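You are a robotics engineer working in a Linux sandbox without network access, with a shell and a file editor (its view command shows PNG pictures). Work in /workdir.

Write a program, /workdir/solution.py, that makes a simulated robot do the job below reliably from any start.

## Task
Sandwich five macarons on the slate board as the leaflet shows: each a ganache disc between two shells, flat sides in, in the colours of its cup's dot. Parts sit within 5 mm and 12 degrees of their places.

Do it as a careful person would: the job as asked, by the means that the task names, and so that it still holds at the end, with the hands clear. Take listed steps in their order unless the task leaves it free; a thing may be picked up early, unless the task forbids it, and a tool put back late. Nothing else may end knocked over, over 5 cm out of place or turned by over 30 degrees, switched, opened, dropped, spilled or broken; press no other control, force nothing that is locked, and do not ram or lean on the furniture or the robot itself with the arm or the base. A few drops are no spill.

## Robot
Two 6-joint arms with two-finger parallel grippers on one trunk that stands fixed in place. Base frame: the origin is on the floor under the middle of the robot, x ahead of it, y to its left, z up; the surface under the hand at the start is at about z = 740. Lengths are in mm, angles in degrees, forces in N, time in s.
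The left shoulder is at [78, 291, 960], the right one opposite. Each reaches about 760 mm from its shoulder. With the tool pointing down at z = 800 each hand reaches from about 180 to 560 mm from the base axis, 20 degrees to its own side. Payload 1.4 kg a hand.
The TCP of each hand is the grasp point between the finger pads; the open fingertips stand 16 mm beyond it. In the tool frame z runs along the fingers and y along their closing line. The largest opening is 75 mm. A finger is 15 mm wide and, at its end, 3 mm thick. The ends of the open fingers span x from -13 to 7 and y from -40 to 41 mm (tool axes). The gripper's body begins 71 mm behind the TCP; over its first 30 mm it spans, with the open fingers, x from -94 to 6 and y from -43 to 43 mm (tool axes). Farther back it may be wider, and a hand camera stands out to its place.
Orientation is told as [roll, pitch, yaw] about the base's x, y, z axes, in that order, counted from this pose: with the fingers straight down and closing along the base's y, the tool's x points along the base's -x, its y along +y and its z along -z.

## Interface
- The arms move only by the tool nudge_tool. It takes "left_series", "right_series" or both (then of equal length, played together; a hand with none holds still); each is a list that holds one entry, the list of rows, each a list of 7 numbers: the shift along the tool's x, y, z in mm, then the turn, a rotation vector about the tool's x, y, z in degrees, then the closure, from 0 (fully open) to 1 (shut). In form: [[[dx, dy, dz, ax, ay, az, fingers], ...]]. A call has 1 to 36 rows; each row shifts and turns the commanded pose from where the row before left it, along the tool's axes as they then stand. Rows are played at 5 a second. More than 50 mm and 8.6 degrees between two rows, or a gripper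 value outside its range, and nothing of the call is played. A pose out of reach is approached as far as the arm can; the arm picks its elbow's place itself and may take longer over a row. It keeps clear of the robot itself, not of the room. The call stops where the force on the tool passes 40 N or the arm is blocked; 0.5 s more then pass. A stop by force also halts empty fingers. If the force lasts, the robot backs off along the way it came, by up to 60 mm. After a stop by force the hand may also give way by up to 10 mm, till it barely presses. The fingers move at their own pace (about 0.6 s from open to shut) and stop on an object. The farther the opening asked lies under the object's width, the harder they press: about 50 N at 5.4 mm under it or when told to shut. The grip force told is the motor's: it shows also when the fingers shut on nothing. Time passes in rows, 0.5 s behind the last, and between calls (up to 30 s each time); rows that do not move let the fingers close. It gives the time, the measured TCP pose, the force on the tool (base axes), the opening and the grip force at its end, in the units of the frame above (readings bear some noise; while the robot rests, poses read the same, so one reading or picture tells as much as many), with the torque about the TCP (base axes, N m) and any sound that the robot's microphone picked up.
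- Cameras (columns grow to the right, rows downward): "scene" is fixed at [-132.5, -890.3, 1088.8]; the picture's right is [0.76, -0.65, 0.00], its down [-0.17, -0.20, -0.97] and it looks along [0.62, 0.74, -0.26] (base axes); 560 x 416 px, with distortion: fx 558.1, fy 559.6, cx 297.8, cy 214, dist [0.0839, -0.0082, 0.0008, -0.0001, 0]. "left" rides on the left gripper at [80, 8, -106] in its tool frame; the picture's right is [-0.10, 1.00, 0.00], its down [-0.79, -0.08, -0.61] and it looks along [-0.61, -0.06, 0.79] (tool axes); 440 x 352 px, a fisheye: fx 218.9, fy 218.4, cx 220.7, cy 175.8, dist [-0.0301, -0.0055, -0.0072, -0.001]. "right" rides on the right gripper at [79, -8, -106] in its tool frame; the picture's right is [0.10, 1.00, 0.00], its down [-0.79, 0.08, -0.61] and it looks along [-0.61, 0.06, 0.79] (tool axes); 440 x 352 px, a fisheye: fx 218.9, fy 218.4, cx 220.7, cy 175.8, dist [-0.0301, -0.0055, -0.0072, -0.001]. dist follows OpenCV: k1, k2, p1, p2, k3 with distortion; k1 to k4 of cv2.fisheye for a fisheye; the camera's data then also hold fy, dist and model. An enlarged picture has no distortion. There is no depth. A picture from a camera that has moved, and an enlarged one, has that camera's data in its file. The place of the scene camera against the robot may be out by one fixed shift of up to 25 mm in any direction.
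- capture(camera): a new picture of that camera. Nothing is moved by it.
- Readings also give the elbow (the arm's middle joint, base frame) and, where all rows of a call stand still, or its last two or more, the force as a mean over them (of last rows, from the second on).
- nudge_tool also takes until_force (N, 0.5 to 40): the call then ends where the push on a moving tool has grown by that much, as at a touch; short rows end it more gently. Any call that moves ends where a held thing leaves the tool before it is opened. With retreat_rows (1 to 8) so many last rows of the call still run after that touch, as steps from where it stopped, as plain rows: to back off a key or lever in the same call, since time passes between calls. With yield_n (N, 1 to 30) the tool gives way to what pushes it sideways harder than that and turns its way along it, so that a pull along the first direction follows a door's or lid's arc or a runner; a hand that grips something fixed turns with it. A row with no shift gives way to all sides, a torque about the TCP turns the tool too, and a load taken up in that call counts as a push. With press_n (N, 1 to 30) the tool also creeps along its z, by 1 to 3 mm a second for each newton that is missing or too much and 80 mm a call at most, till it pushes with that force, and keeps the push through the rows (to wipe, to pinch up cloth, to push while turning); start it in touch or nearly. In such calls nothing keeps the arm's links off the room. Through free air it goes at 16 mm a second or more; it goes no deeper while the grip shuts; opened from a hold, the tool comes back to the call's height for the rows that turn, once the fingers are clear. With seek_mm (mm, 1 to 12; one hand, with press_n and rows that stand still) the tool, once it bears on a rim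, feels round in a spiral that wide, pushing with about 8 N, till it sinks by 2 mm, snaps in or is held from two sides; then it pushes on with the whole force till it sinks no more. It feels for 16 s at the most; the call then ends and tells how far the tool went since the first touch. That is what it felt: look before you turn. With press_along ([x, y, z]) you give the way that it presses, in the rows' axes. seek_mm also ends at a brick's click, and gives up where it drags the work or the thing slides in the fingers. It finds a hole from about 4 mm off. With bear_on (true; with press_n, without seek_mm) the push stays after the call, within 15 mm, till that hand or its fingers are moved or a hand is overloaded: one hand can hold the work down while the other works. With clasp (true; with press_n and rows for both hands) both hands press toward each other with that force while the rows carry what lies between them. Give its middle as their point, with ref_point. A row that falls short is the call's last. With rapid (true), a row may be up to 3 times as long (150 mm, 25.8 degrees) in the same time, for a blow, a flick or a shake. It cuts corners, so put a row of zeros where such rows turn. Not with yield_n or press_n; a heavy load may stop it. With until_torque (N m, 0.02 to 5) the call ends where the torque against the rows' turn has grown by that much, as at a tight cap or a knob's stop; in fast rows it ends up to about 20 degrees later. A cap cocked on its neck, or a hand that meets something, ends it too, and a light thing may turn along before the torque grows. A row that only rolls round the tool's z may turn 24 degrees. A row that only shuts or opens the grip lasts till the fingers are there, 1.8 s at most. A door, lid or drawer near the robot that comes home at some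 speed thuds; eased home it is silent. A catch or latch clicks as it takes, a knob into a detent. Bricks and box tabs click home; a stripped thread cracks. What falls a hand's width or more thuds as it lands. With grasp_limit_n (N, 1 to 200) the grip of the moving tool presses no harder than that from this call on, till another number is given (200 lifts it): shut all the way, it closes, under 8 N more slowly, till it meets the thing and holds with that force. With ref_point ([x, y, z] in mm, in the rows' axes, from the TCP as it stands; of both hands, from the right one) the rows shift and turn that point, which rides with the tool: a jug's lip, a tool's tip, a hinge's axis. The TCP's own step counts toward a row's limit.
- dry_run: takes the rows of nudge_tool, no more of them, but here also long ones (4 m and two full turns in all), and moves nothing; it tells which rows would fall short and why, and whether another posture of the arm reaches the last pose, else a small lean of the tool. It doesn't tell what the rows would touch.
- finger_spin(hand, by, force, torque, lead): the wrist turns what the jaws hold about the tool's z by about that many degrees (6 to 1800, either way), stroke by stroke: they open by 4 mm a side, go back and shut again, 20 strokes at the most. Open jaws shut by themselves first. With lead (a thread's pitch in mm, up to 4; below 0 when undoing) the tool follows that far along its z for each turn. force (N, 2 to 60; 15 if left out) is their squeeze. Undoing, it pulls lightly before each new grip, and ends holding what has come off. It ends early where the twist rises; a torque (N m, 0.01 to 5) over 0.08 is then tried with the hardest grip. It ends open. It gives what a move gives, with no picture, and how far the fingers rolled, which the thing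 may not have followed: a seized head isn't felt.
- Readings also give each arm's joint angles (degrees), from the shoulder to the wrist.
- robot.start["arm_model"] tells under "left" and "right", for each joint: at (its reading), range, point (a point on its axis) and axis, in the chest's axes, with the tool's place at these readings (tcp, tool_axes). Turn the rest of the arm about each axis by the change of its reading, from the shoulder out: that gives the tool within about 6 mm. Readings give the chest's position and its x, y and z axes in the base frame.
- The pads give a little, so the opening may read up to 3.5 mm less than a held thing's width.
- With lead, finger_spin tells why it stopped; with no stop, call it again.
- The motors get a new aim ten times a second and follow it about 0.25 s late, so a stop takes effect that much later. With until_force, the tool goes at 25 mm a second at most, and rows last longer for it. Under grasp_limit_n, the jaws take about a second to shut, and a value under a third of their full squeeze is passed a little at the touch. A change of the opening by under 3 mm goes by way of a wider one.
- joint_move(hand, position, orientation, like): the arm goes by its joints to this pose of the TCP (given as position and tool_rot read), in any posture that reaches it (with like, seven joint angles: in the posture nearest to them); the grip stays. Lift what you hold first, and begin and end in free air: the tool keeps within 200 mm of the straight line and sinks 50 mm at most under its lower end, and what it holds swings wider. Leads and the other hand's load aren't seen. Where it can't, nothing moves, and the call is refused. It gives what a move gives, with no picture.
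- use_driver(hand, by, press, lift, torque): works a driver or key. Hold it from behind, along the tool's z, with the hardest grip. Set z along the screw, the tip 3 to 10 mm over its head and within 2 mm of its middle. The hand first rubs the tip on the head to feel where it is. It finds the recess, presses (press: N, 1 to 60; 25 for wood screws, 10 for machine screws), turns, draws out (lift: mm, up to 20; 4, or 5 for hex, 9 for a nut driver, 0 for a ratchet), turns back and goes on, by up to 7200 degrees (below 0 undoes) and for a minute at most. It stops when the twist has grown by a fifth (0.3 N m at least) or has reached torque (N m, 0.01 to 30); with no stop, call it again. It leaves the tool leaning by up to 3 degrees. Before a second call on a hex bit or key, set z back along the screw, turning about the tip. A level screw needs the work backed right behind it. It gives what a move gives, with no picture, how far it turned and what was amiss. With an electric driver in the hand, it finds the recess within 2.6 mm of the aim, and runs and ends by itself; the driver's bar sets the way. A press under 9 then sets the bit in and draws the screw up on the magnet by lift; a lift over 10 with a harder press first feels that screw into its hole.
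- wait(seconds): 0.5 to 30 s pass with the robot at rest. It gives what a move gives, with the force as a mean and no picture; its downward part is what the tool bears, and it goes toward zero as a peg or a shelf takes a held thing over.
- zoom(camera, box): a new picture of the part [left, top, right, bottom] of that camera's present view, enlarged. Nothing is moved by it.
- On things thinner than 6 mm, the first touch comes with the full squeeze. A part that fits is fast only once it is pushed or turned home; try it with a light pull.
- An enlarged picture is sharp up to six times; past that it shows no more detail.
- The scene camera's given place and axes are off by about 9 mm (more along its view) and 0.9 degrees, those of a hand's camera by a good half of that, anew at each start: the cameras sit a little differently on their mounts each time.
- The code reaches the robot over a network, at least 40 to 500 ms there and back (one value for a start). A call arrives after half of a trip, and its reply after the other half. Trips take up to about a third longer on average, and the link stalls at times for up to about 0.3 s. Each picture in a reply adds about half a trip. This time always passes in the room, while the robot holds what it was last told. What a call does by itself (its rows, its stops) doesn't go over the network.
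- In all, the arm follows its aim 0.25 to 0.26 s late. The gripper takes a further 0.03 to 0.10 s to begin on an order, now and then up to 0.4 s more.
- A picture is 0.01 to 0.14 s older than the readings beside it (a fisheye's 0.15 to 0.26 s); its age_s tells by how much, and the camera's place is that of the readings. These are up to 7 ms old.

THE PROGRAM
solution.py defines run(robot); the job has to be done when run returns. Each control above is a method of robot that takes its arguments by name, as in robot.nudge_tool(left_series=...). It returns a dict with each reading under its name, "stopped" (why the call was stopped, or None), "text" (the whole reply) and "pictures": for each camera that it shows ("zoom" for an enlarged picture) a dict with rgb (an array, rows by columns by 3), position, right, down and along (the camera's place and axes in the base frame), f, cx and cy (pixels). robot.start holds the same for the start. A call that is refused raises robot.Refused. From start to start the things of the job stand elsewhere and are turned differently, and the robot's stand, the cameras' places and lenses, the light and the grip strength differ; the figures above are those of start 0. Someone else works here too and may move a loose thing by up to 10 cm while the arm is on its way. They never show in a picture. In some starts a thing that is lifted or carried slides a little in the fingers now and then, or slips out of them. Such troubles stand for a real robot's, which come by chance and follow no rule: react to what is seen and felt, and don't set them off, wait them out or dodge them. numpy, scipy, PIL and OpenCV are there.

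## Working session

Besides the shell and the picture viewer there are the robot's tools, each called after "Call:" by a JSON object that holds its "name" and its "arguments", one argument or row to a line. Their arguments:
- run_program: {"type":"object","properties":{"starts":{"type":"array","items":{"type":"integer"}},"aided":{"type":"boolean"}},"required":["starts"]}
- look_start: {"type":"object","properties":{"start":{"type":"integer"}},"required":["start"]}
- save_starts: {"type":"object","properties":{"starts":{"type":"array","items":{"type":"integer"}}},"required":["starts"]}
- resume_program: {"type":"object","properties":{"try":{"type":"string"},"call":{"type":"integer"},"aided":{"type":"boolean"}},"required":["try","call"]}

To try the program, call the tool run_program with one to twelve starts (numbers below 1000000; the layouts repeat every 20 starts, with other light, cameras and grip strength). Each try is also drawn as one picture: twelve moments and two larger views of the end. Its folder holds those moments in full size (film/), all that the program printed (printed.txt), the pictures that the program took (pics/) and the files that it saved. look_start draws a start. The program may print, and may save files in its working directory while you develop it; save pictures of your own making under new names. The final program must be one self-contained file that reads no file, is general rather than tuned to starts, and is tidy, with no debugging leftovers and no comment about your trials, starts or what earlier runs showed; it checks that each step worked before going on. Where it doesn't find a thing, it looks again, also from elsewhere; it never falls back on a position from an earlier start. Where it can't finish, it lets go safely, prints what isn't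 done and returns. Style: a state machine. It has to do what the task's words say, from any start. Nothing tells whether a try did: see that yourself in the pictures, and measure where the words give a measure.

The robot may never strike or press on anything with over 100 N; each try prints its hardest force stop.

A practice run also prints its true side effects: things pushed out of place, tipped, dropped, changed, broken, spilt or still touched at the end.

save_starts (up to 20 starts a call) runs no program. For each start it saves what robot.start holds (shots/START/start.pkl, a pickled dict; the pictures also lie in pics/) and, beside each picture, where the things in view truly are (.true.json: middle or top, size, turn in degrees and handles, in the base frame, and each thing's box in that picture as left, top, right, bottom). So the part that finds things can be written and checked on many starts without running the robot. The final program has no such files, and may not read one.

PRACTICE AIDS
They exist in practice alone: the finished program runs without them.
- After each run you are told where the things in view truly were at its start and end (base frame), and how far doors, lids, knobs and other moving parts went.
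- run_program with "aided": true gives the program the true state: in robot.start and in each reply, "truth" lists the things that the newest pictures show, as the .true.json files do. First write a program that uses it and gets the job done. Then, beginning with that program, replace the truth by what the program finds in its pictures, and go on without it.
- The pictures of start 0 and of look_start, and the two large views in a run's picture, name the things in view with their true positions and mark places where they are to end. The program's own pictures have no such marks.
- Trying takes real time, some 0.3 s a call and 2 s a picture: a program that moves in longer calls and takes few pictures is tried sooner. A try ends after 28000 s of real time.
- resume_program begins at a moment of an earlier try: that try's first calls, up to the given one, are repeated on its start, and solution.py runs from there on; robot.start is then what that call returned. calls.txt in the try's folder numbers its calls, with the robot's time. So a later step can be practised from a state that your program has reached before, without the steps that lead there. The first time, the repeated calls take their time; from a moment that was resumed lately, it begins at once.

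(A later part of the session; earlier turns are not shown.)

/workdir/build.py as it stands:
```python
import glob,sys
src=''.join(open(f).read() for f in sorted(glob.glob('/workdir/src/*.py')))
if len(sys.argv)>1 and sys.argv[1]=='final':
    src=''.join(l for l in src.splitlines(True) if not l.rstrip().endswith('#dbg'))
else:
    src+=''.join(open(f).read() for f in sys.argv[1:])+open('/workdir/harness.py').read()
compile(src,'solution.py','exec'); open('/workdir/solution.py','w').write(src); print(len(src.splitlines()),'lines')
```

```bash
cd /workdir && cat story.py; python3 story.py 023_138 "vanilla ganache" 0,2 2>&1 | cut -c1-220 | tail -50
```

```text
# log lines of the episodes (CHOOSE to CHOOSE) that match, with the truth of that colour at each picture
from lib import *
np.set_printoptions(precision=0)
run,pat=sys.argv[1:3]; sel=eval('slice(%s)'%sys.argv[3]) if len(sys.argv)>3 else slice(None)
run=run.replace('_','_start'); R=records(run); L=open(f'runs/{run}/log.txt').read().split('== CHOOSE')
E=[e for e in L if '\n  plan '+pat in e][sel]
for e in E:
    for l in e.splitlines()[1:]:
        if l.startswith(' pic'):
            T=[t for t in R[int(l.split()[1])][2].get('truth',[]) if t['name'].startswith(pat.split()[0])]
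            l+=' '+' '.join('%s t%d'%(np.array(t['centre']),t['tilt']) for t in T)
        if l.startswith('  board') or l.startswith('  held '): continue
        if l.startswith('  obs'): l=l.split('drift')[0]
        print(l.replace("{'until_force': 12}",'uf').replace("{'grasp_limit_n': 10}",'grip').replace('{} ','')[:170])
 pic 215 zoom right [ 355. -205.  768.] t0
  obs ['vang 0.0'] 9 
  check [3.1 0.9 0.3] 0.0 ('TRUE', (array([ 3.6,  0.4, -0.4]), 0))
  plan vanilla ganache right 15.0 None 0.0
== APPROACH vanilla ganache
 move r 2 t 320.6 F [-1.1, -0.7, -0.5] w 49.7 0.0  
   to [ 358.6 -206.   805. ] 18 15 miss [-0.7  0.5 -0.6]
 pic 217 zoom right [ 355. -205.  768.] t0
  obs ['vang 0.0'] 9 
  side 0.0
 move r 4 t 322.3 F [0.6, 0.4, 0.9] w 49.7 0.1  
   to [ 358.4 -206.   778.9] 18 15 miss [-0.6 -1.1  0.5]
 pic 219 zoom right [ 355. -205.  768.] t0
  obs ['vang 0.0'] 9 
== GRASP vanilla ganache
 move r 3 uf t 323.9 F [-0.4, 0.7, 1.3] w 49.7 0.2  
   to [ 358.2 -206.3  772.2] 18 15 miss [-0.1 -0.7  0. ]
 move r 2 uf t 324.9 F [-2.6, -0.5, 0.4] w 49.7 0.1  
   to [ 358.2 -206.3  769.2] 18 15 miss [ 1.4  0.1 -0.9]
 move r 2 grip t 327.4 F [-1.3, -0.4, 0.2] w 36.7 12.1  
 move r 4 t 328.8 F [-0.4, 0.3, -1.9] w 36.7 12.8  
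   to [ 361.7 -206.5  805. ] 17 15 miss [-1.5 -0.4 -0.3]
== CARRY vanilla ganache
 move r 2 t 329.9 F [1.5, 0.8, -0.4] w 36.7 12.3  
   to [ 358.8 -206.   805. ] 17 15 miss [-2.  -1.2  0.5]
== AIM vanilla ganache
 pic 225 zoom right [ 352. -207.  806.] t0
  obs ['brou -0.5'] 10 
  below [0.7 0.5 0.1] ('TRUE', (array([-0.4, -0.6, -0.7]), 180))
== CLOSE_IN vanilla ganache
 move r 4 t 331.6 F [-0.3, 0.8, 0.9] w 36.7 12.0  
   to [ 357.5 -206.3  776.7] 17 15 miss [-0.9 -0.6  1.6]
 pic 227 zoom right [ 352. -205.  780.] t0
  obs [] 8 
== SET_DOWN vanilla ganache
 move r 3 uf t 333.1 F [-2.2, -0.8, 0.0] w 36.7 12.4  
   to [ 358.7 -205.8  769.8] 17 15 miss [ 0.3 -0.6 -1.3]
 move r 2 uf t 334.1 F [-0.2, -0.2, 7.6] w 36.7 12.1  
   to [ 358.7 -205.8  766.8] 17 15 miss [0.3 0.6 0.3]
 pic 230 zoom right [ 354. -204.  768.] t0
  obs [] 8 
  rests [1.4 1.2 0.7] by grip [0.5 0.9 1.7] ('TRUE', (array([ 2.6,  1.4, -0.4]), 0))
== RELEASE vanilla ganache
 move r 2 grip t 336.1 F [0.2, 0.3, -0.1] w 46.9 0.0  
 move r 4 t 337.5 F [0.6, 0.4, -2.0] w 46.9 0.0  
   to [ 360.2 -204.8  805. ] 18 15 miss [-0.4 -0.2 -1.2]
== CHECK vanilla ganache
 pic 233 zoom right [ 354. -204.  768.] t0
  obs ['vang 0.0'] 9 
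  check [2.6 1.8 0.3] 0.0 ('TRUE', (array([ 2.6,  1.4, -0.4]), 0))
```

```bash
cd /workdir && grep -n -E "rests|check|below" runs/023_start135/log.txt | cut -c1-200 | head -70; cat t50.py; python3 t50.py $(ls runs | grep ^023)
```

```text
125:  rests [ 2.2 -1.1  1.8] by grip [ 2.3 -1.   1.7] ('TRUE', (array([ 2.4, -0.8,  1.3]), 179))
146:  rests [-0.3  1.   1.6] by grip [-0.2  1.   1.6] ('TRUE', (array([0.4, 1.2, 1.3]), 179))
155:  check [ 0.2  1.2 -0. ] 1.0 ('TRUE', (array([ 0.4,  1.2, -0.7]), 179))
200:  rests [-0.3  0.1  3.5] by grip [-0.3  0.1  3.4] ('TRUE', (array([-2.2,  0.2,  4.3]), 179))
209:  check [-0.8  0.5 -0.2] 1.0 ('TRUE', (array([-2.2,  0.2,  0.3]), 178))
254:  rests [-0.9  0.6 -0.1] by grip [ 0.1  0.7 -0.7] ('TRUE', (array([-0.5,  0.2, -0.7]), 180))
263:  check [-0.1  0.6 -0.2] 1.0 ('TRUE', (array([-0.5,  1.2, -0.7]), 180))
315:  rests [ 1.3 -0.8 -0.1] by grip [ 1.9 -1.3 -0.5] ('TRUE', (array([-88.8, 158.3, -10.7]), 179))
372:  rests [0.1 0.2 0.9] by grip [0.1 0.2 0.8] ('TRUE', (array([0.2, 0.3, 0.3]), 179))
381:  check [ 0.5  0.8 -0.1] 1.0 ('TRUE', (array([ 0.2,  0.3, -0.7]), 180))
431:  rests [ 0.4  0.  -3.7] by grip [ 0.4  0.  -3.7] ('TRUE', (array([-87.3, 358.2, -10.7]), 180))
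488:  rests [-0.1  0.   2. ] by grip [-0.3 -0.   2.1] ('TRUE', (array([-1.3,  1.2,  2.3]), 179))
497:  check [ 0.6  0.4 -0.1] 1.0 ('TRUE', (array([-0.3,  0.2, -0.7]), 180))
536:  below [0.3 1.2 0.1] ('TRUE', (array([ 0.4,  1.2, -0.7]), 179))
554:  rests [ 0.4  0.3 -0.1] by grip [ 0.4  0.2 -0.1] ('TRUE', (array([ 0.4,  0.2, -0.4]), 0))
563:  check [ 0.6 -0.1 -0. ] -0.6963716726914628 ('TRUE', (array([ 0.4,  0.2, -0.4]), 0))
591:  below [ 0.2  1.  -0. ] ('TRUE', (array([-0.5,  0.2, -0.7]), 180))
609:  rests [0.6 1.6 0.8] by grip [-0.6  1.4  2. ] ('TRUE', (array([ 2.5,  2.2, -0.4]), 0))
618:  check [1.9 1.9 0.4] 0.0 ('TRUE', (array([ 2.5,  2.2, -0.4]), 0))
648:  below [-0.3  0.4  0. ] ('TRUE', (array([-2.2,  0.2,  0.3]), 178))
668:  rests [-0.4  1.3 -0.2] by grip [-0.1  1.3 -0.5] ('TRUE', (array([-1.2,  1.2, -0.4]), 0))
677:  check [-0.5  1.6 -0. ] -1.0 ('TRUE', (array([-1.2,  1.2, -0.4]), 0))
705:  below [ 0.4  0.6 -0. ] ('TRUE', (array([ 0.2,  0.3, -0.7]), 180))
725:  rests [2.2 1.1 0.6] by grip [1.4 0.6 1.3] ('TRUE', (array([ 4.2,  2.3, -0.4]), 0))
746:  rests [0.7 1.9 0.4] by grip [-0.1  1.5  1.1] ('TRUE', (array([ 2.2,  3.3, -0.4]), 0))
767:  rests [1.1 0.1 0.4] by grip [ 0.4 -0.4  1.1] ('TRUE', (array([ 2.2,  1.3, -0.4]), 0))
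776:  check [2.1 1.  0. ] -1.0 ('TRUE', (array([ 3.2,  1.3, -0.4]), 0))
806:  below [0.5 0.4 0.1] ('TRUE', (array([-0.3,  0.2, -0.7]), 180))
826:  rests [ 3.1 -0.1 -0.1] by grip [ 2.5 -0.1  0.2] ('TRUE', (array([ 2.7,  0.2, -0.4]), 0))
847:  rests [ 1.  -0.7 -0. ] by grip [ 0.5 -0.7  0.2] ('TRUE', (array([-0.3, -0.8,  0.6]), 1))
856:  check [-1.  -0.6  0.5] -0.7885937732823636 ('TRUE', (array([-0.3, -0.8, -0.4]), 0))
884:  below [ 0.7 -0.1  0. ] ('TRUE', (array([ 0.4,  0.2, -0.4]), 0))
902:  rests [ 0.7 -2.2  1.2] by grip [ 0.6 -2.2  1.2] ('TRUE', (array([ 1.4, -1.8,  1.4]), 0))
921:  rests [0.8 0.5 1.8] by grip [0.7 0.4 1.8] ('TRUE', (array([1.4, 0.2, 2.4]), 0))
930:  check [0.6 0.2 0.2] -1.0 ('TRUE', (array([1.4, 0.2, 0.4]), 0))
960:  below [-1.1  1.6  0.2] ('TRUE', (array([-1.2,  1.2, -0.4]), 0))
978:  rests [ 0.8 -1.1  1.1] by grip [ 0.7 -1.1  1.1] ('TRUE', (array([-2.2, -0.8,  2.4]), 0))
987:  check [-1.5 -1.6  0. ] -0.7606034941299111 ('TRUE', (array([-2.2, -1.8,  0.4]), 0))
1031:  rests [-2.1  1.2  0.2] by grip [-2.   1.1  0.1] ('TRUE', (array([  0.5,   0.2, -18.6]), 180))
1070:  below [1.8 1.8 0.2] ('TRUE', (array([ 2.5,  2.2, -0.4]), 0))
1088:  rests [1.  1.4 0.3] by grip [0.9 1.3 0.4] ('TRUE', (array([0.5, 1.2, 1.4]), 1))
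1097:  check [0.5 0.4 0.3] -1.0 ('TRUE', (array([-0.5,  1.2,  0.4]), 0))
1161:  rests [-0.6  0.1 -0. ] by grip [-0.6  0.1 -0. ] ('TRUE', (array([  0.2,   0.3, -18.6]), 180))
1201:  below [ 2.   0.9 -0.2] ('TRUE', (array([ 3.2,  1.3, -0.4]), 0))
1219:  rests [-1.   2.1  0.9] by grip [-1.   2.   0.9] ('TRUE', (array([0.2, 2.3, 0.4]), 2))
1238:  rests [1.2 0.5 1. ] by grip [1.2 0.5 1. ] ('TRUE', (array([2.2, 1.3, 1.4]), 2))
1247:  check [1.6 0.6 0.1] -1.0 ('TRUE', (array([2.2, 1.3, 0.4]), 0))
1319:  rests [ 0.2 -0.6  1.1] by grip [ 0.1 -0.5  1.2] ('TRUE', (array([ -0.3,   0.2, -18.6]), 180))
1358:  below [-0.7 -0.6  0.3] ('TRUE', (array([-0.3, -0.8, -0.4]), 0))
1376:  rests [-0.3 -0.2  0.3] by grip [-0.2 -0.2  0.2] ('TRUE', (array([-1.3,  0.2,  1.4]), 0))
1385:  check [-2.2 -0.5  0.4] -1.0 ('TRUE', (array([-1.3,  0.2,  0.4]), 0))
1394:  check [1.3 0.5 0.1] -1.0 ('TRUE', (array([2.2, 1.3, 0.4]), 0))
1403:  check [0.8 0.1 0.4] -1.0 ('TRUE', (array([1.4, 0.2, 0.4]), 0))
1412:  check [-0.5  0.3  0.4] -1.0 ('TRUE', (array([-0.5,  1.2,  0.4]), 0))
1421:  check [-2.7 -0.6  0.8] -1.0 ('TRUE', (array([-1.3,  0.2,  0.4]), 0))
1430:  check [-2.1 -1.4  0.1] -1.0 ('TRUE', (array([-2.2, -1.8,  0.4]), 0))
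from lib import *
np.set_printoptions(precision=0)
for run in sys.argv[1:]:
    R=records(run); L=open(f'runs/{run}/log.txt').read().splitlines(); print('--',run)
    for i,l in enumerate(L):
        if 'FAULT drop' in l or 'thing left' in l:
            col=l.split()[2] if 'FAULT' in l else [x for x in L[:i] if x.startswith('==')][-1].split()[2]
            n=next(int(x.split()[1]) for x in L[i:] if x.startswith(' pic'))
            seq=[]
            for x in L[i+1:]:
                if x.startswith('=='):
                    if x.split()[2]!=col and seq and x.split()[1]!='CHOOSE': break
                    seq.append(x.split()[1][:6].lower())
                elif x.startswith(' pic') and seq and seq[-1].startswith('seek'): seq[-1]+='.'
            print(n,l.strip()[:70].replace('FAULT drop ',''),[(t['centre'],t['tilt']) for t in R[n][2]['truth'] if t['name'].startswith(col)],' '.join(seq[:9]))
-- 023_start122
-- 023_start124
-- 023_start125
318 move l 10 {} t 566.0 F [1.8, -0.6, -0.1] w 27.1 0.0 stopped in row 6 ( [([357.0, -75.0, 759.0], 180), ([458.0, 107.0, 749.0], 0)] seek_p. choose approa grasp carry aim close_ set_do releas
-- 023_start131
-- 023_start132
346 move l 6 {} t 541.0 F [-1.0, 1.3, 0.2] w 28.6 0.0 stopped in row 6 (le [([417.0, 128.0, 749.0], 0)] seek_p. choose approa grasp carry aim close_ set_do releas
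-- 023_start133
-- 023_start134
-- 023_start135
450 move l 23 {} t 703.4 F [-0.5, 1.6, 0.3] w 28.0 0.0 stopped in row 7 (l [([486.0, -321.0, 759.0], 180), ([566.0, 86.0, 749.0], 0)] seek_p. choose approa grasp carry aim close_ set_do releas
-- 023_start138
-- 023_start139
```

```bash
cd /workdir && python3 story.py 023_125 "green upper" 0,1 | cut -c1-260; echo; python3 story.py 023_132 "brown upper" 0,1 | cut -c1-260; echo;  python3 story.py 023_135 "brown upper" 0,3 | cut -c1-260; grep -h "thing left" runs/0*/log.txt | wc -l;  grep -c "thing left" runs/01[5-9]*/log.txt runs/02[23]*/log.txt | grep -v ':0'
```

```text
  plan green upper shell left 15.0 None 0.0
 move r 8 t 547.3 F [-1.3, 2.0, -0.1] w 75.0 0.0  
   to [ 265. -443.  965.] -35 0 miss [-0.1  0.5 -1. ]
== APPROACH green upper shell
 move l 16 t 551.5 F [-1.8, 0.3, -0.4] w 54.1 0.1  
   to [473.5 159.9 805. ] -19 15 miss [-5.3 -0.   0.2]
 pic 308 zoom left [357. -75. 759.] t180 [484. 161. 749.] t0
  obs ['greu -0.8', 'brou -0.5'] 2 
  side -1.0
 move l 5 t 554.2 F [0.4, -0.5, 0.3] w 54.1 0.1  
   to [474.  159.7 760. ] -19 15 miss [ 2.4 -0.6 -0.6]
 pic 310 zoom left [357. -75. 759.] t180 [484. 161. 749.] t0
  obs ['greu -1.0', 'brou -0.5'] 2 
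== GRASP green upper shell
 move l 3 uf t 556.5 F [0.7, 1.1, 1.3] w 54.1 0.0  
   to [473.9 159.7 751.9] -19 15 miss [-0.4 -0.7 -0.1]
 move l 2 uf t 557.9 F [-1.8, 1.1, 0.2] w 54.1 0.0  
   to [473.9 159.7 748.9] -19 15 miss [ 0.2 -0.4 -0.2]
 move l 2 uf t 559.3 F [-2.0, 0.0, 0.9] w 54.1 0.0  
   to [473.9 159.7 747.9] -19 15 miss [ 0.1 -0.1 -0.8]
 move l 2 grip t 561.9 F [-1.1, 0.3, -0.3] w 39.2 5.6  
 move l 6 t 564.0 F [0.2, -0.6, -0.8] w 39.2 6.1  
   to [472.9 160.6 805. ] -19 15 miss [1.  0.1 1. ]
== CARRY green upper shell
 move l 10 t 566.0 F [1.8, -0.6, -0.1] w 27.1 0.0 stopped in row 6 (left hand): the held thing left the tool; the commanded pose is now the measured one 
   to [346.2 -74.  805. ] -53 15 miss [ 85.2 162.7   0.8]
== SEEK_PART green upper shell
 move l 3 t 567.6 F [-2.4, 1.2, -0.2] w 75.0 0.1  
   to [431.4  88.7 855. ] -30 10 miss [ 0.7  0.7 -0.2]
 pic 318 capture left [357. -75. 759.] t180 [458. 107. 749.] t0
  obs ['puru -1.0', 'brou -0.5'] 10 
  find green upper shell [449.9 103.8 749. ] 1.37 -0.28

  plan brown upper shell left 15.0 [353.2  92.3 749. ] 2.6065459998148883
== APPROACH brown upper shell
 move l 13 t 528.5 F [-2.8, 1.4, -0.2] w 54.1 0.1  
   to [483.1 163.7 805. ] -18 15 miss [-0.2 -2.  -1. ]
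 pic 336 zoom left [ 384. -287.  759.] t180 [500. 166. 749.] t0
  obs ['brou -1.0'] 1 
  side -1.0
 move l 5 t 530.8 F [0.2, -0.2, 1.6] w 54.1 0.1  
   to [482.3 164.  759.2] -18 15 miss [0.7 0.  1.1]
 pic 338 zoom left [ 384. -287.  759.] t180 [500. 166. 749.] t0
  obs ['brou -1.0'] 1 
== GRASP brown upper shell
 move l 3 uf t 532.7 F [-0.9, 1.5, 0.1] w 54.1 0.1  
   to [482.5 164.2 751.1] -18 15 miss [-1.   0.5 -0.8]
 move l 2 uf t 533.9 F [-0.2, -0.4, 0.2] w 54.1 0.0  
   to [482.5 164.2 748.1] -18 15 miss [ 1.4 -0.5  0.3]
 move l 2 uf t 535.0 F [0.3, -0.7, -1.2] w 54.1 0.0  
   to [482.5 164.2 747.1] -18 15 miss [ 1.4 -0.4  1.5]
 move l 2 grip t 537.2 F [2.3, -0.3, -0.2] w 39.0 12.9  
 move l 5 t 539.2 F [-1.4, 0.3, -1.5] w 39.0 12.1  
   to [482.4 164.1 805. ] -18 15 miss [ 0.6 -0.2  1.1]
== CARRY brown upper shell
 move l 6 t 541.0 F [-1.0, 1.3, 0.2] w 28.6 0.0 stopped in row 6 (left hand): the held thing left the tool; the commanded pose is now the measured one 
   to [350.   94.5 805. ] -35 15 miss [32.2 21.9  1.5]
== SEEK_PART brown upper shell
 move l 3 t 542.4 F [-1.5, 1.2, -0.2] w 74.9 0.0  
   to [382.1 116.4 855. ] -30 10 miss [-1.5  1.9 -1.1]
 pic 346 capture left [417. 128. 749.] t0
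  obs [] 7 
  find brown upper shell [401.5 125.1 749. ] 1.44 -0.06

  plan brown upper shell left 35.0 [387.1  40.1 749. ] 8.755671063119891
 move r 15 t 680.6 F [-1.2, 1.5, -1.5] w 74.9 0.1  
   to [ 265. -443.  965.] -35 0 miss [-0.5  0.8  0.6]
== APPROACH brown upper shell
 move l 34 t 688.1 F [-3.8, 2.0, 0.0] w 53.9 0.0  
   to [653.4 118.2 805. ] -17 35 miss [-1.6 -3.8  0.7]
 pic 442 zoom left [ 486. -321.  759.] t180 [667. 115. 749.] t0
  obs ['brou -0.7'] 1 
  side -1.0
 move l 17 t 692.5 F [-1.0, 0.7, 0.8] w 53.9 0.0  
   to [653.6 117.5 772.5] -17 35 miss [-1.1  0.7  0.7]
 pic 444 zoom left [ 486. -321.  759.] t180 [667. 115. 749.] t0
  obs ['brou -1.0'] 1 
== GRASP brown upper shell
 move l 5 uf t 694.8 F [-4.7, 0.5, 0.7] w 53.9 0.0  
   to [654.  118.1 750.3] -17 35 miss [-1.8  1.3 -3.6]
 move l 2 grip t 697.1 F [3.1, -0.8, 4.0] w 38.8 9.5  
 move l 18 t 701.4 F [3.0, -0.6, 0.2] w 38.8 9.9  
   to [658.3 118.4 805. ] -17 36 miss [-4.4 -0.1 -0.5]
== CARRY brown upper shell
 move l 23 t 703.4 F [-0.5, 1.6, 0.3] w 28.0 0.0 stopped in row 7 (left hand): the held thing left the tool; the commanded pose is now the measured one 
   to [389.   38.6 805. ] -38 35 miss [136.1  42.5   1. ]
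== SEEK_PART brown upper shell
 move l 3 t 704.7 F [-3.4, 0.9, -0.9] w 74.5 0.1  
   to [525.1  81.1 855. ] -25 25 miss [-3.4  4.1 -6.2]
 pic 450 capture left [ 486. -321.  759.] t180 [566.  86. 749.] t0
  obs [] 5 
  find brown upper shell [549.4  89.  749. ] 1.81 -0.14
  plan brown upper shell left 15.0 [387.1  40.1 749. ] 2.5776288959250766
== APPROACH brown upper shell
 move l 16 t 711.8 F [0.4, -0.5, 0.0] w 54.6 0.1  
   to [545.8  90.5 805. ] -23 15 miss [-1.7  1.1 -2.3]
 pic 452 zoom left [ 486. -321.  759.] t180 [566.  86. 749.] t0
  obs ['brou -0.1'] 1 
  side -1.0
 move l 18 t 716.5 F [1.4, -0.4, 0.1] w 54.6 0.1  
   to [545.7  93.2 758.4] -23 15 miss [-0.8 -1.1  1.4]
 pic 454 zoom left [ 486. -321.  759.] t180 [566.  86. 749.] t0
  obs ['brou -1.0'] 1 
== GRASP brown upper shell
 move l 3 uf t 718.1 F [-3.4, 2.0, 0.7] w 54.6 0.0  
   to [550.   91.  750.2] -23 15 miss [ 1.7 -0.6  0.4]
 move l 2 uf t 719.2 F [0.5, -0.2, 0.1] w 54.6 0.1  
   to [550.   91.  747.2] -23 15 miss [-2.4  1.  -0.8]
 move l 2 grip t 721.6 F [2.8, -1.4, 3.3] w 38.5 14.0  
 move l 18 t 725.9 F [-1.0, 0.8, -0.8] w 38.5 13.8  
   to [549.   91.9 805. ] -23 15 miss [-2.2  1.7 -4.4]
== CARRY brown upper shell
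 move l 20 t 730.6 F [2.8, -1.8, -0.8] w 38.5 13.6  
   to [383.1  43.3 805. ] -38 15 miss [ 2.3 -0.4  3.3]
== AIM brown upper shell
 pic 460 zoom left [ 486. -321.  759.] t180 [405.  35. 810.] t1
  obs [] 1 
== CLOSE_IN brown upper shell
 move l 6 t 732.9 F [-0.2, 0.1, 1.4] w 38.5 14.3  
   to [382.3  43.9 755.7] -38 15 miss [-1.8  0.4  0.7]
 pic 462 zoom left [ 486. -321.  759.] t180 [402.  36. 758.] t1
  obs [] 0 
== SET_DOWN brown upper shell
 move l 3 uf t 734.5 F [-1.7, 1.9, 1.1] w 38.5 13.9  
   to [382.4  43.7 749.6] -38 15 miss [ 0.4 -1.8 -0.2]
 move l 2 uf t 735.6 F [-1.6, 0.1, 6.9] w 38.5 13.5  
   to [382.4  43.7 746.6] -38 15 miss [ 0.  -0.7  0.6]
 pic 465 zoom left [ 486. -321.  759.] t180 [404.  35. 749.] t0
  obs [] 0 
  rests [ 0.2 -0.6  1.1] by grip [ 0.1 -0.5  1.2] ('TRUE', (array([ -0.3,   0.2, -18.6]), 180))
== RELEASE brown upper shell
 move l 2 grip t 737.1 F [0.2, 0.6, 0.9] w 50.8 0.1  
 move l 5 t 738.8 F [1.1, -1.2, -0.9] w 50.8 0.0  
   to [382.4  43.6 805. ] -39 15 miss [ 0.8  1.2 -0.3]
== CHECK brown upper shell
 pic 468 zoom left [ 486. -321.  759.] t180 [404.  35. 749.] t0
  obs ['brou -1.0'] 2 
  plan brown upper shell right 15.0 None 0.0
 move l 19 t 743.9 F [-0.3, -1.6, -0.3] w 74.5 0.1  
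   to [203. 505. 965.] 55 0 miss [-0.1 -3.1 -2.3]
== APPROACH brown upper shell
 move r 18 t 748.2 F [-2.0, -1.6, -0.7] w 53.9 0.1  
   to [387.2  36.1 805. ] 46 15 miss [ 5.6 -0.3  2.5]
 pic 471 zoom right [ 486. -321.  759.] t180 [404.  35. 749.] t0
  obs ['brou -1.0'] 1 
  side -1.0
 move r 5 t 750.3 F [-0.1, -0.3, 1.5] w 53.9 0.0  
   to [387.1  36.1 759.2] 46 15 miss [1.5 0.5 0.6]
 pic 473 zoom right [ 486. -321.  759.] t180 [404.  35. 749.] t0
  obs ['brou -1.0'] 1 
== GRASP brown upper shell
 move r 3 uf t 752.0 F [-0.4, -0.2, 1.7] w 53.9 0.1  
   to [386.9  36.1 751.2] 46 15 miss [ 0.6 -0.1 -1.5]
 move r 2 uf t 753.1 F [1.2, -0.4, 0.4] w 53.9 0.0  
   to [386.9  36.1 748.2] 46 15 miss [0.9 0.2 0. ]
 move r 3 uf t 754.4 F [0.5, 0.4, 0.3] w 53.9 0.1  
   to [386.9  36.1 747.2] 46 15 miss [-1.5 -0.4 -0.2]
 move r 2 grip t 756.5 F [1.4, 1.3, 4.1] w 39.5 7.0  
 move r 5 t 758.1 F [-0.2, 0.2, -1.9] w 39.5 7.8  
   to [386.6  37.  805. ] 46 15 miss [-0.7 -0.4  0.8]
== CARRY brown upper shell
 move r 13 t 761.5 F [-1.4, 0.4, 0.6] w 39.5 7.0  
   to [ 469.9 -317.7  805. ] -2 15 miss [-1.8 -0.5  2.1]
== AIM brown upper shell
 pic 480 zoom right [ 486. -321.  759.] t180 [ 484. -320.  811.] t0
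  obs [] 9 
  below [-0.7 -0.6  0.3] ('TRUE', (array([-0.3, -0.8, -0.4]), 0))
== CLOSE_IN brown upper shell
 move r 3 t 763.2 F [0.2, 0.1, 1.0] w 39.5 7.1  
   to [ 468.7 -318.8  785.6] -2 15 miss [ 0.8 -1.2 -1.3]
 pic 482 zoom right [ 486. -321.  759.] t180 [ 487. -321.  788.] t0
  obs [] 8 
== SET_DOWN brown upper shell
 move r 2 uf t 764.7 F [0.2, -0.4, 1.0] w 39.5 7.2  
   to [ 467.6 -319.3  779.7] -2 15 miss [ 0.1 -0.1 -1.1]
 move r 2 uf t 765.8 F [-0.7, 0.9, -0.2] w 39.5 6.8  
   to [ 467.6 -319.3  776.7] -2 15 miss [-0.2 -0.1 -0.8]
 pic 485 zoom right [ 486. -321.  759.] t180 [ 485. -321.  779.] t0
  obs [] 8 
  rests [-0.3 -0.2  0.3] by grip [-0.2 -0.2  0.2] ('TRUE', (array([-1.3,  0.2,  1.4]), 0))
== RELEASE brown upper shell
 move r 2 grip t 767.6 F [-1.1, 0.2, -0.1] w 50.8 0.1  
 move r 4 t 769.1 F [-0.3, 0.5, -0.8] w 50.8 0.1  
   to [ 467.7 -320.1  805. ] -3 15 miss [-0.8 -0.9 -0.6]
== CHECK brown upper shell
 pic 488 zoom right [ 486. -321.  759.] t180 [ 485. -321.  778.] t0
  obs ['brou -1.0'] 9 
  check [-2.2 -0.5  0.4] -1.0 ('TRUE', (array([-1.3,  0.2,  0.4]), 0))
14
runs/017_start13/log.txt:1
runs/017_start8/log.txt:1
runs/018_start49/log.txt:2
runs/018_start51/log.txt:1
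runs/018_start54/log.txt:1
runs/018_start56/log.txt:1
runs/018_start8/log.txt:1
runs/023_start125/log.txt:1
runs/023_start132/log.txt:1
runs/023_start135/log.txt:1
```

```bash
cd /workdir && grep -E "plan|rests|check|below" runs/023_start138/log.txt | cut -c1-150 | sed -n '20,62p'
```

```text
  rests [ 0.4  1.1 -0.2] by grip [ 0.8  1.5 -0.6] ('TRUE', (array([ 0.7,  0.3, -0.4]), 0))
  check [-0.4  0.6  0.2] -0.20994686377617736 ('TRUE', (array([ 0.7,  0.3, -0.4]), 0))
  plan mango ganache right 15.0 None 0.0
  below [-0.   0.4  0.3] ('TRUE', (array([-0.4, -0.2, -0.7]), 180))
  rests [-0.5  0.7 -0.2] by grip [ 0.2  1.1 -0.9] ('TRUE', (array([-0.4, -0.2, -0.4]), 0))
  check [-0.4  0.4  0.2] -0.13395599280420484 ('TRUE', (array([ 0.6,  0.8, -0.4]), 0))
  plan vanilla ganache right 15.0 None 0.0
  below [ 0.8 -0.1  0.1] ('TRUE', (array([-0.4, -0.6, -0.7]), 179))
  rests [ 1.6 -0.1  0.8] by grip [ 1.1 -0.3  1.3] ('TRUE', (array([ 3.6,  0.4, -0.4]), 0))
  check [3.1 0.9 0.3] 0.0 ('TRUE', (array([ 3.6,  0.4, -0.4]), 0))
  plan vanilla ganache right 15.0 None 0.0
  below [0.7 0.5 0.1] ('TRUE', (array([-0.4, -0.6, -0.7]), 180))
  rests [1.4 1.2 0.7] by grip [0.5 0.9 1.7] ('TRUE', (array([ 2.6,  1.4, -0.4]), 0))
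  check [2.6 1.8 0.3] 0.0 ('TRUE', (array([ 2.6,  1.4, -0.4]), 0))
  plan vanilla ganache right 15.0 None 0.0
  check [2.2 1.7 0.7] 0.0 ('TRUE', (array([ 2.6,  1.4, -0.4]), 0))
  plan caramel ganache right 15.0 None 0.0
  below [ 0.5 -0.4  0. ] ('TRUE', (array([ 0.6, -1.1, -0.7]), 179))
  rests [ 1.6  0.4 -0.3] by grip [ 1.7  0.4 -0.4] ('TRUE', (array([ 0.6, -0.1, -0.4]), 0))
  check [0.4 0.3 0.3] -0.9227848376640516 ('TRUE', (array([ 0.6, -0.1, -0.4]), 0))
  plan raspberry ganache right 15.0 None 0.0
  below [1.8 0.2 0.3] ('TRUE', (array([ 0.5, -0.6,  0.3]), 178))
  rests [ 0.7 -0.5 -0.2] by grip [ 0.9 -0.5 -0.4] ('TRUE', (array([-0.5, -0.6, -0.4]), 0))
  check [-0.  -0.5  0.2] -0.37230003183550187 ('TRUE', (array([-0.5, -0.6, -0.4]), 0))
  plan green upper shell left 15.0 None 0.0
  below [-0.3  0.6 -0.3] ('TRUE', (array([ 0.7,  0.3, -0.4]), 0))
  rests [ 0.9 -0.8  1.4] by grip [ 1.  -0.8  1.4] ('TRUE', (array([ 2.7, -1.7,  1.4]), 1))
  check [ 1.9 -1.3  0.1] -1.0 ('TRUE', (array([ 2.7, -1.7,  0.4]), 0))
  plan yellow upper shell left 15.0 None 0.11980999848477168
  below [-0.2  1.   0.2] ('TRUE', (array([ 0.6,  0.8, -0.4]), 0))
  rests [-0.3 -0.3  1.3] by grip [-0.3 -0.3  1.2] ('TRUE', (array([ 0.6, -1.2,  0.4]), 0))
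  check [ 0.2 -0.8  0.1] -1.0 ('TRUE', (array([ 0.6, -1.2,  0.4]), 0))
  plan blue upper shell right 25.0 None 1.3925841528346468
  below [-0.1 -0.5  0.2] ('TRUE', (array([-0.5, -0.6, -0.4]), 0))
  rests [ 1.2 -0.4  1.4] by grip [ 1.2 -0.4  1.4] ('TRUE', (array([-0.5, -0.6,  1.4]), 0))
  check [ 1.  -0.6  0. ] -0.808877519039861 ('TRUE', (array([ 0.5, -0.6,  0.4]), 0))
  plan purple upper shell left 15.0 [310.2 119.9 749. ] 2.5
  rests [0.2 0.7 2.2] by grip [0.3 0.6 2.1] ('TRUE', (array([  0.6,   0.4, -18.6]), 180))
  plan purple upper shell right 15.0 None 0.0
  below [2.5 1.7 0.2] ('TRUE', (array([ 2.6,  1.4, -0.4]), 0))
  rests [-0.7 -1.2  0. ] by grip [-0.7 -1.3  0.1] ('TRUE', (array([ 0.6, -1.6, -0.6]), 1))
  check [ 0.2 -1.   0.1] -1.0 ('TRUE', (array([ 0.6, -1.6,  0.4]), 0))
  plan brown upper shell left 25.0 [378.  110.4 749. ] 4.243877546383299
```

```bash
cd /workdir && cat > t70.py <<'EOF'
# errors of the 'rests' and 'check' estimates against truth, along/across the hand, by kind
import re,sys,numpy as np,glob
np.set_printoptions(precision=2,suppress=True)
num=lambda s:np.array([float(x) for x in re.findall(r'-?\d+\.?\d*',s)])
D={}
for run in sys.argv[1:]:
    L=open(f'runs/{run}/log.txt').read().splitlines(); kind=None; yaw=0; spot=False; col=None
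    for l in L:
        if l.startswith('  plan'): spot='None' not in l
        if l.startswith('=='):
            w=l.split(); kind=w[3] if len(w)>3 else None; col=w[2] if len(w)>3 else None
            if w[1]=='INSPECT': spot=False
        m=re.match(r'   to \[.*?\] (-?\d+) (-?\d+)',l)
        if m: yaw=float(m[1]); pitch=float(m[2])
        m=re.match(r'  (rests|check) \[(.*?)\].*TRUE.*array\(\[(.*?)\]',l)
        if m and not spot:
            e=num(m[2]); t=num(m[3])
            if abs(t[2])>6 or np.hypot(*t[:2])>10: continue
            c,s=np.cos(np.radians(yaw)),np.sin(np.radians(yaw)); R=np.array([[c,s],[-s,c]])
            D.setdefault((m[1],kind),[]).append(np.r_[R@(e-t)[:2],R@t[:2],pitch])
            if kind=='ganache': D.setdefault((m[1],col),[]).append(np.r_[R@(e-t)[:2],R@t[:2],pitch])
for k in sorted(D):
    a=np.array(D[k]); print(k,len(a),'est-true',a[:,:2].mean(0),a[:,:2].std(0),'true',a[:,2:4].mean(0),a[:,2:4].std(0))
EOF
python3 t70.py $(ls runs | grep -E '^(023|019|018)')
```

```text
Traceback (most recent call last):
  File "/workdir/t70.py", line 7, in <module>
    L=open(f'runs/{run}/log.txt').read().splitlines(); kind=None; yaw=0; spot=False; col=None
      ~~~~^^^^^^^^^^^^^^^^^^^^^^^
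FileNotFoundError: [Errno 2] No such file or directory: 'runs/019_start49/log.txt'
```

```bash
cd /workdir && python3 t70.py $(ls runs/0{17,18,20,23}*/log.txt | cut -d/ -f2)
```

```text
('check', 'caramel') 34 est-true [-0.19  0.04] [0.54 0.5 ] true [ 0.11 -0.02] [0.98 0.66]
('check', 'chocolate') 36 est-true [ 0.23 -0.06] [0.91 0.61] true [0.53 0.48] [1.7  0.74]
('check', 'ganache') 170 est-true [-0.05 -0.02] [0.73 0.54] true [0.48 0.24] [1.45 0.8 ]
('check', 'lower') 174 est-true [0.67 0.26] [0.73 0.63] true [-0.58 -0.28] [1.21 1.07]
('check', 'mango') 31 est-true [-0.11 -0.24] [0.75 0.53] true [0.42 0.37] [1.08 0.85]
('check', 'raspberry') 35 est-true [0.02 0.14] [0.77 0.47] true [-0.45  0.01] [1.3  0.81]
('check', 'upper') 322 est-true [0.19 0.01] [0.73 0.62] true [ 0.18 -0.34] [1.25 1.05]
('check', 'vanilla') 34 est-true [-0.21 -0.  ] [0.43 0.48] true [1.8  0.36] [0.93 0.81]
('rests', 'caramel') 39 est-true [0.01 0.12] [1.07 0.6 ] true [0.19 0.06] [1.08 0.8 ]
('rests', 'chocolate') 42 est-true [-0.06 -0.32] [1.13 0.65] true [1.03 0.68] [1.81 0.98]
('rests', 'ganache') 206 est-true [-0.13  0.02] [1.12 0.61] true [0.65 0.28] [1.56 0.96]
('rests', 'lower') 192 est-true [0.43 0.06] [1.16 0.68] true [-0.53 -0.26] [1.46 1.01]
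('rests', 'mango') 42 est-true [-0.14  0.13] [0.82 0.56] true [0.39 0.26] [1.41 1.03]
('rests', 'raspberry') 45 est-true [0.51 0.25] [1.22 0.58] true [-0.17  0.06] [1.44 0.89]
('rests', 'upper') 193 est-true [-0.21  0.14] [1.14 0.65] true [ 0.31 -0.22] [1.38 1.06]
('rests', 'vanilla') 38 est-true [-1.1  -0.08] [0.5  0.47] true [1.94 0.35] [0.87 0.95]
```

```bash
cd /workdir && python3 build.py final && awk 'length>120{print FILENAME": "FNR": "length}' solution.py; grep -n -i -E "dbg|true_offset|truth|trial|start [0-9]|open\(|pickle" solution.py; python3 -m pyflakes solution.py 2>&1 | head; python3 - <<'EOF'
import ast,re,collections
s=open('/workdir/solution.py').read()
t=ast.parse(s)
names=set()
for n in ast.walk(t):
    if isinstance(n,(ast.FunctionDef,ast.ClassDef)): names.add(n.name)
    if isinstance(n,ast.Name) and isinstance(n.ctx,ast.Store): names.add(n.id)
    if isinstance(n,ast.Attribute) and isinstance(n.ctx,ast.Store): names.add(n.attr)
    if isinstance(n,ast.arg): names.add(n.arg)
c=collections.Counter(re.findall(r'[A-Za-z_]\w*',s))
print([n for n in names if c[n]<2])
EOF
cp solution.py old/final_2.py
```

```text
1877 lines
python3.13: No module named pyflakes
['inspect', 'turn_back', 'aim', 'check', 'choose', 'release', 'seek_part', '__str__', 'close_in', 'seek_board', 'set_down', 'wind_up', 'approach']
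```

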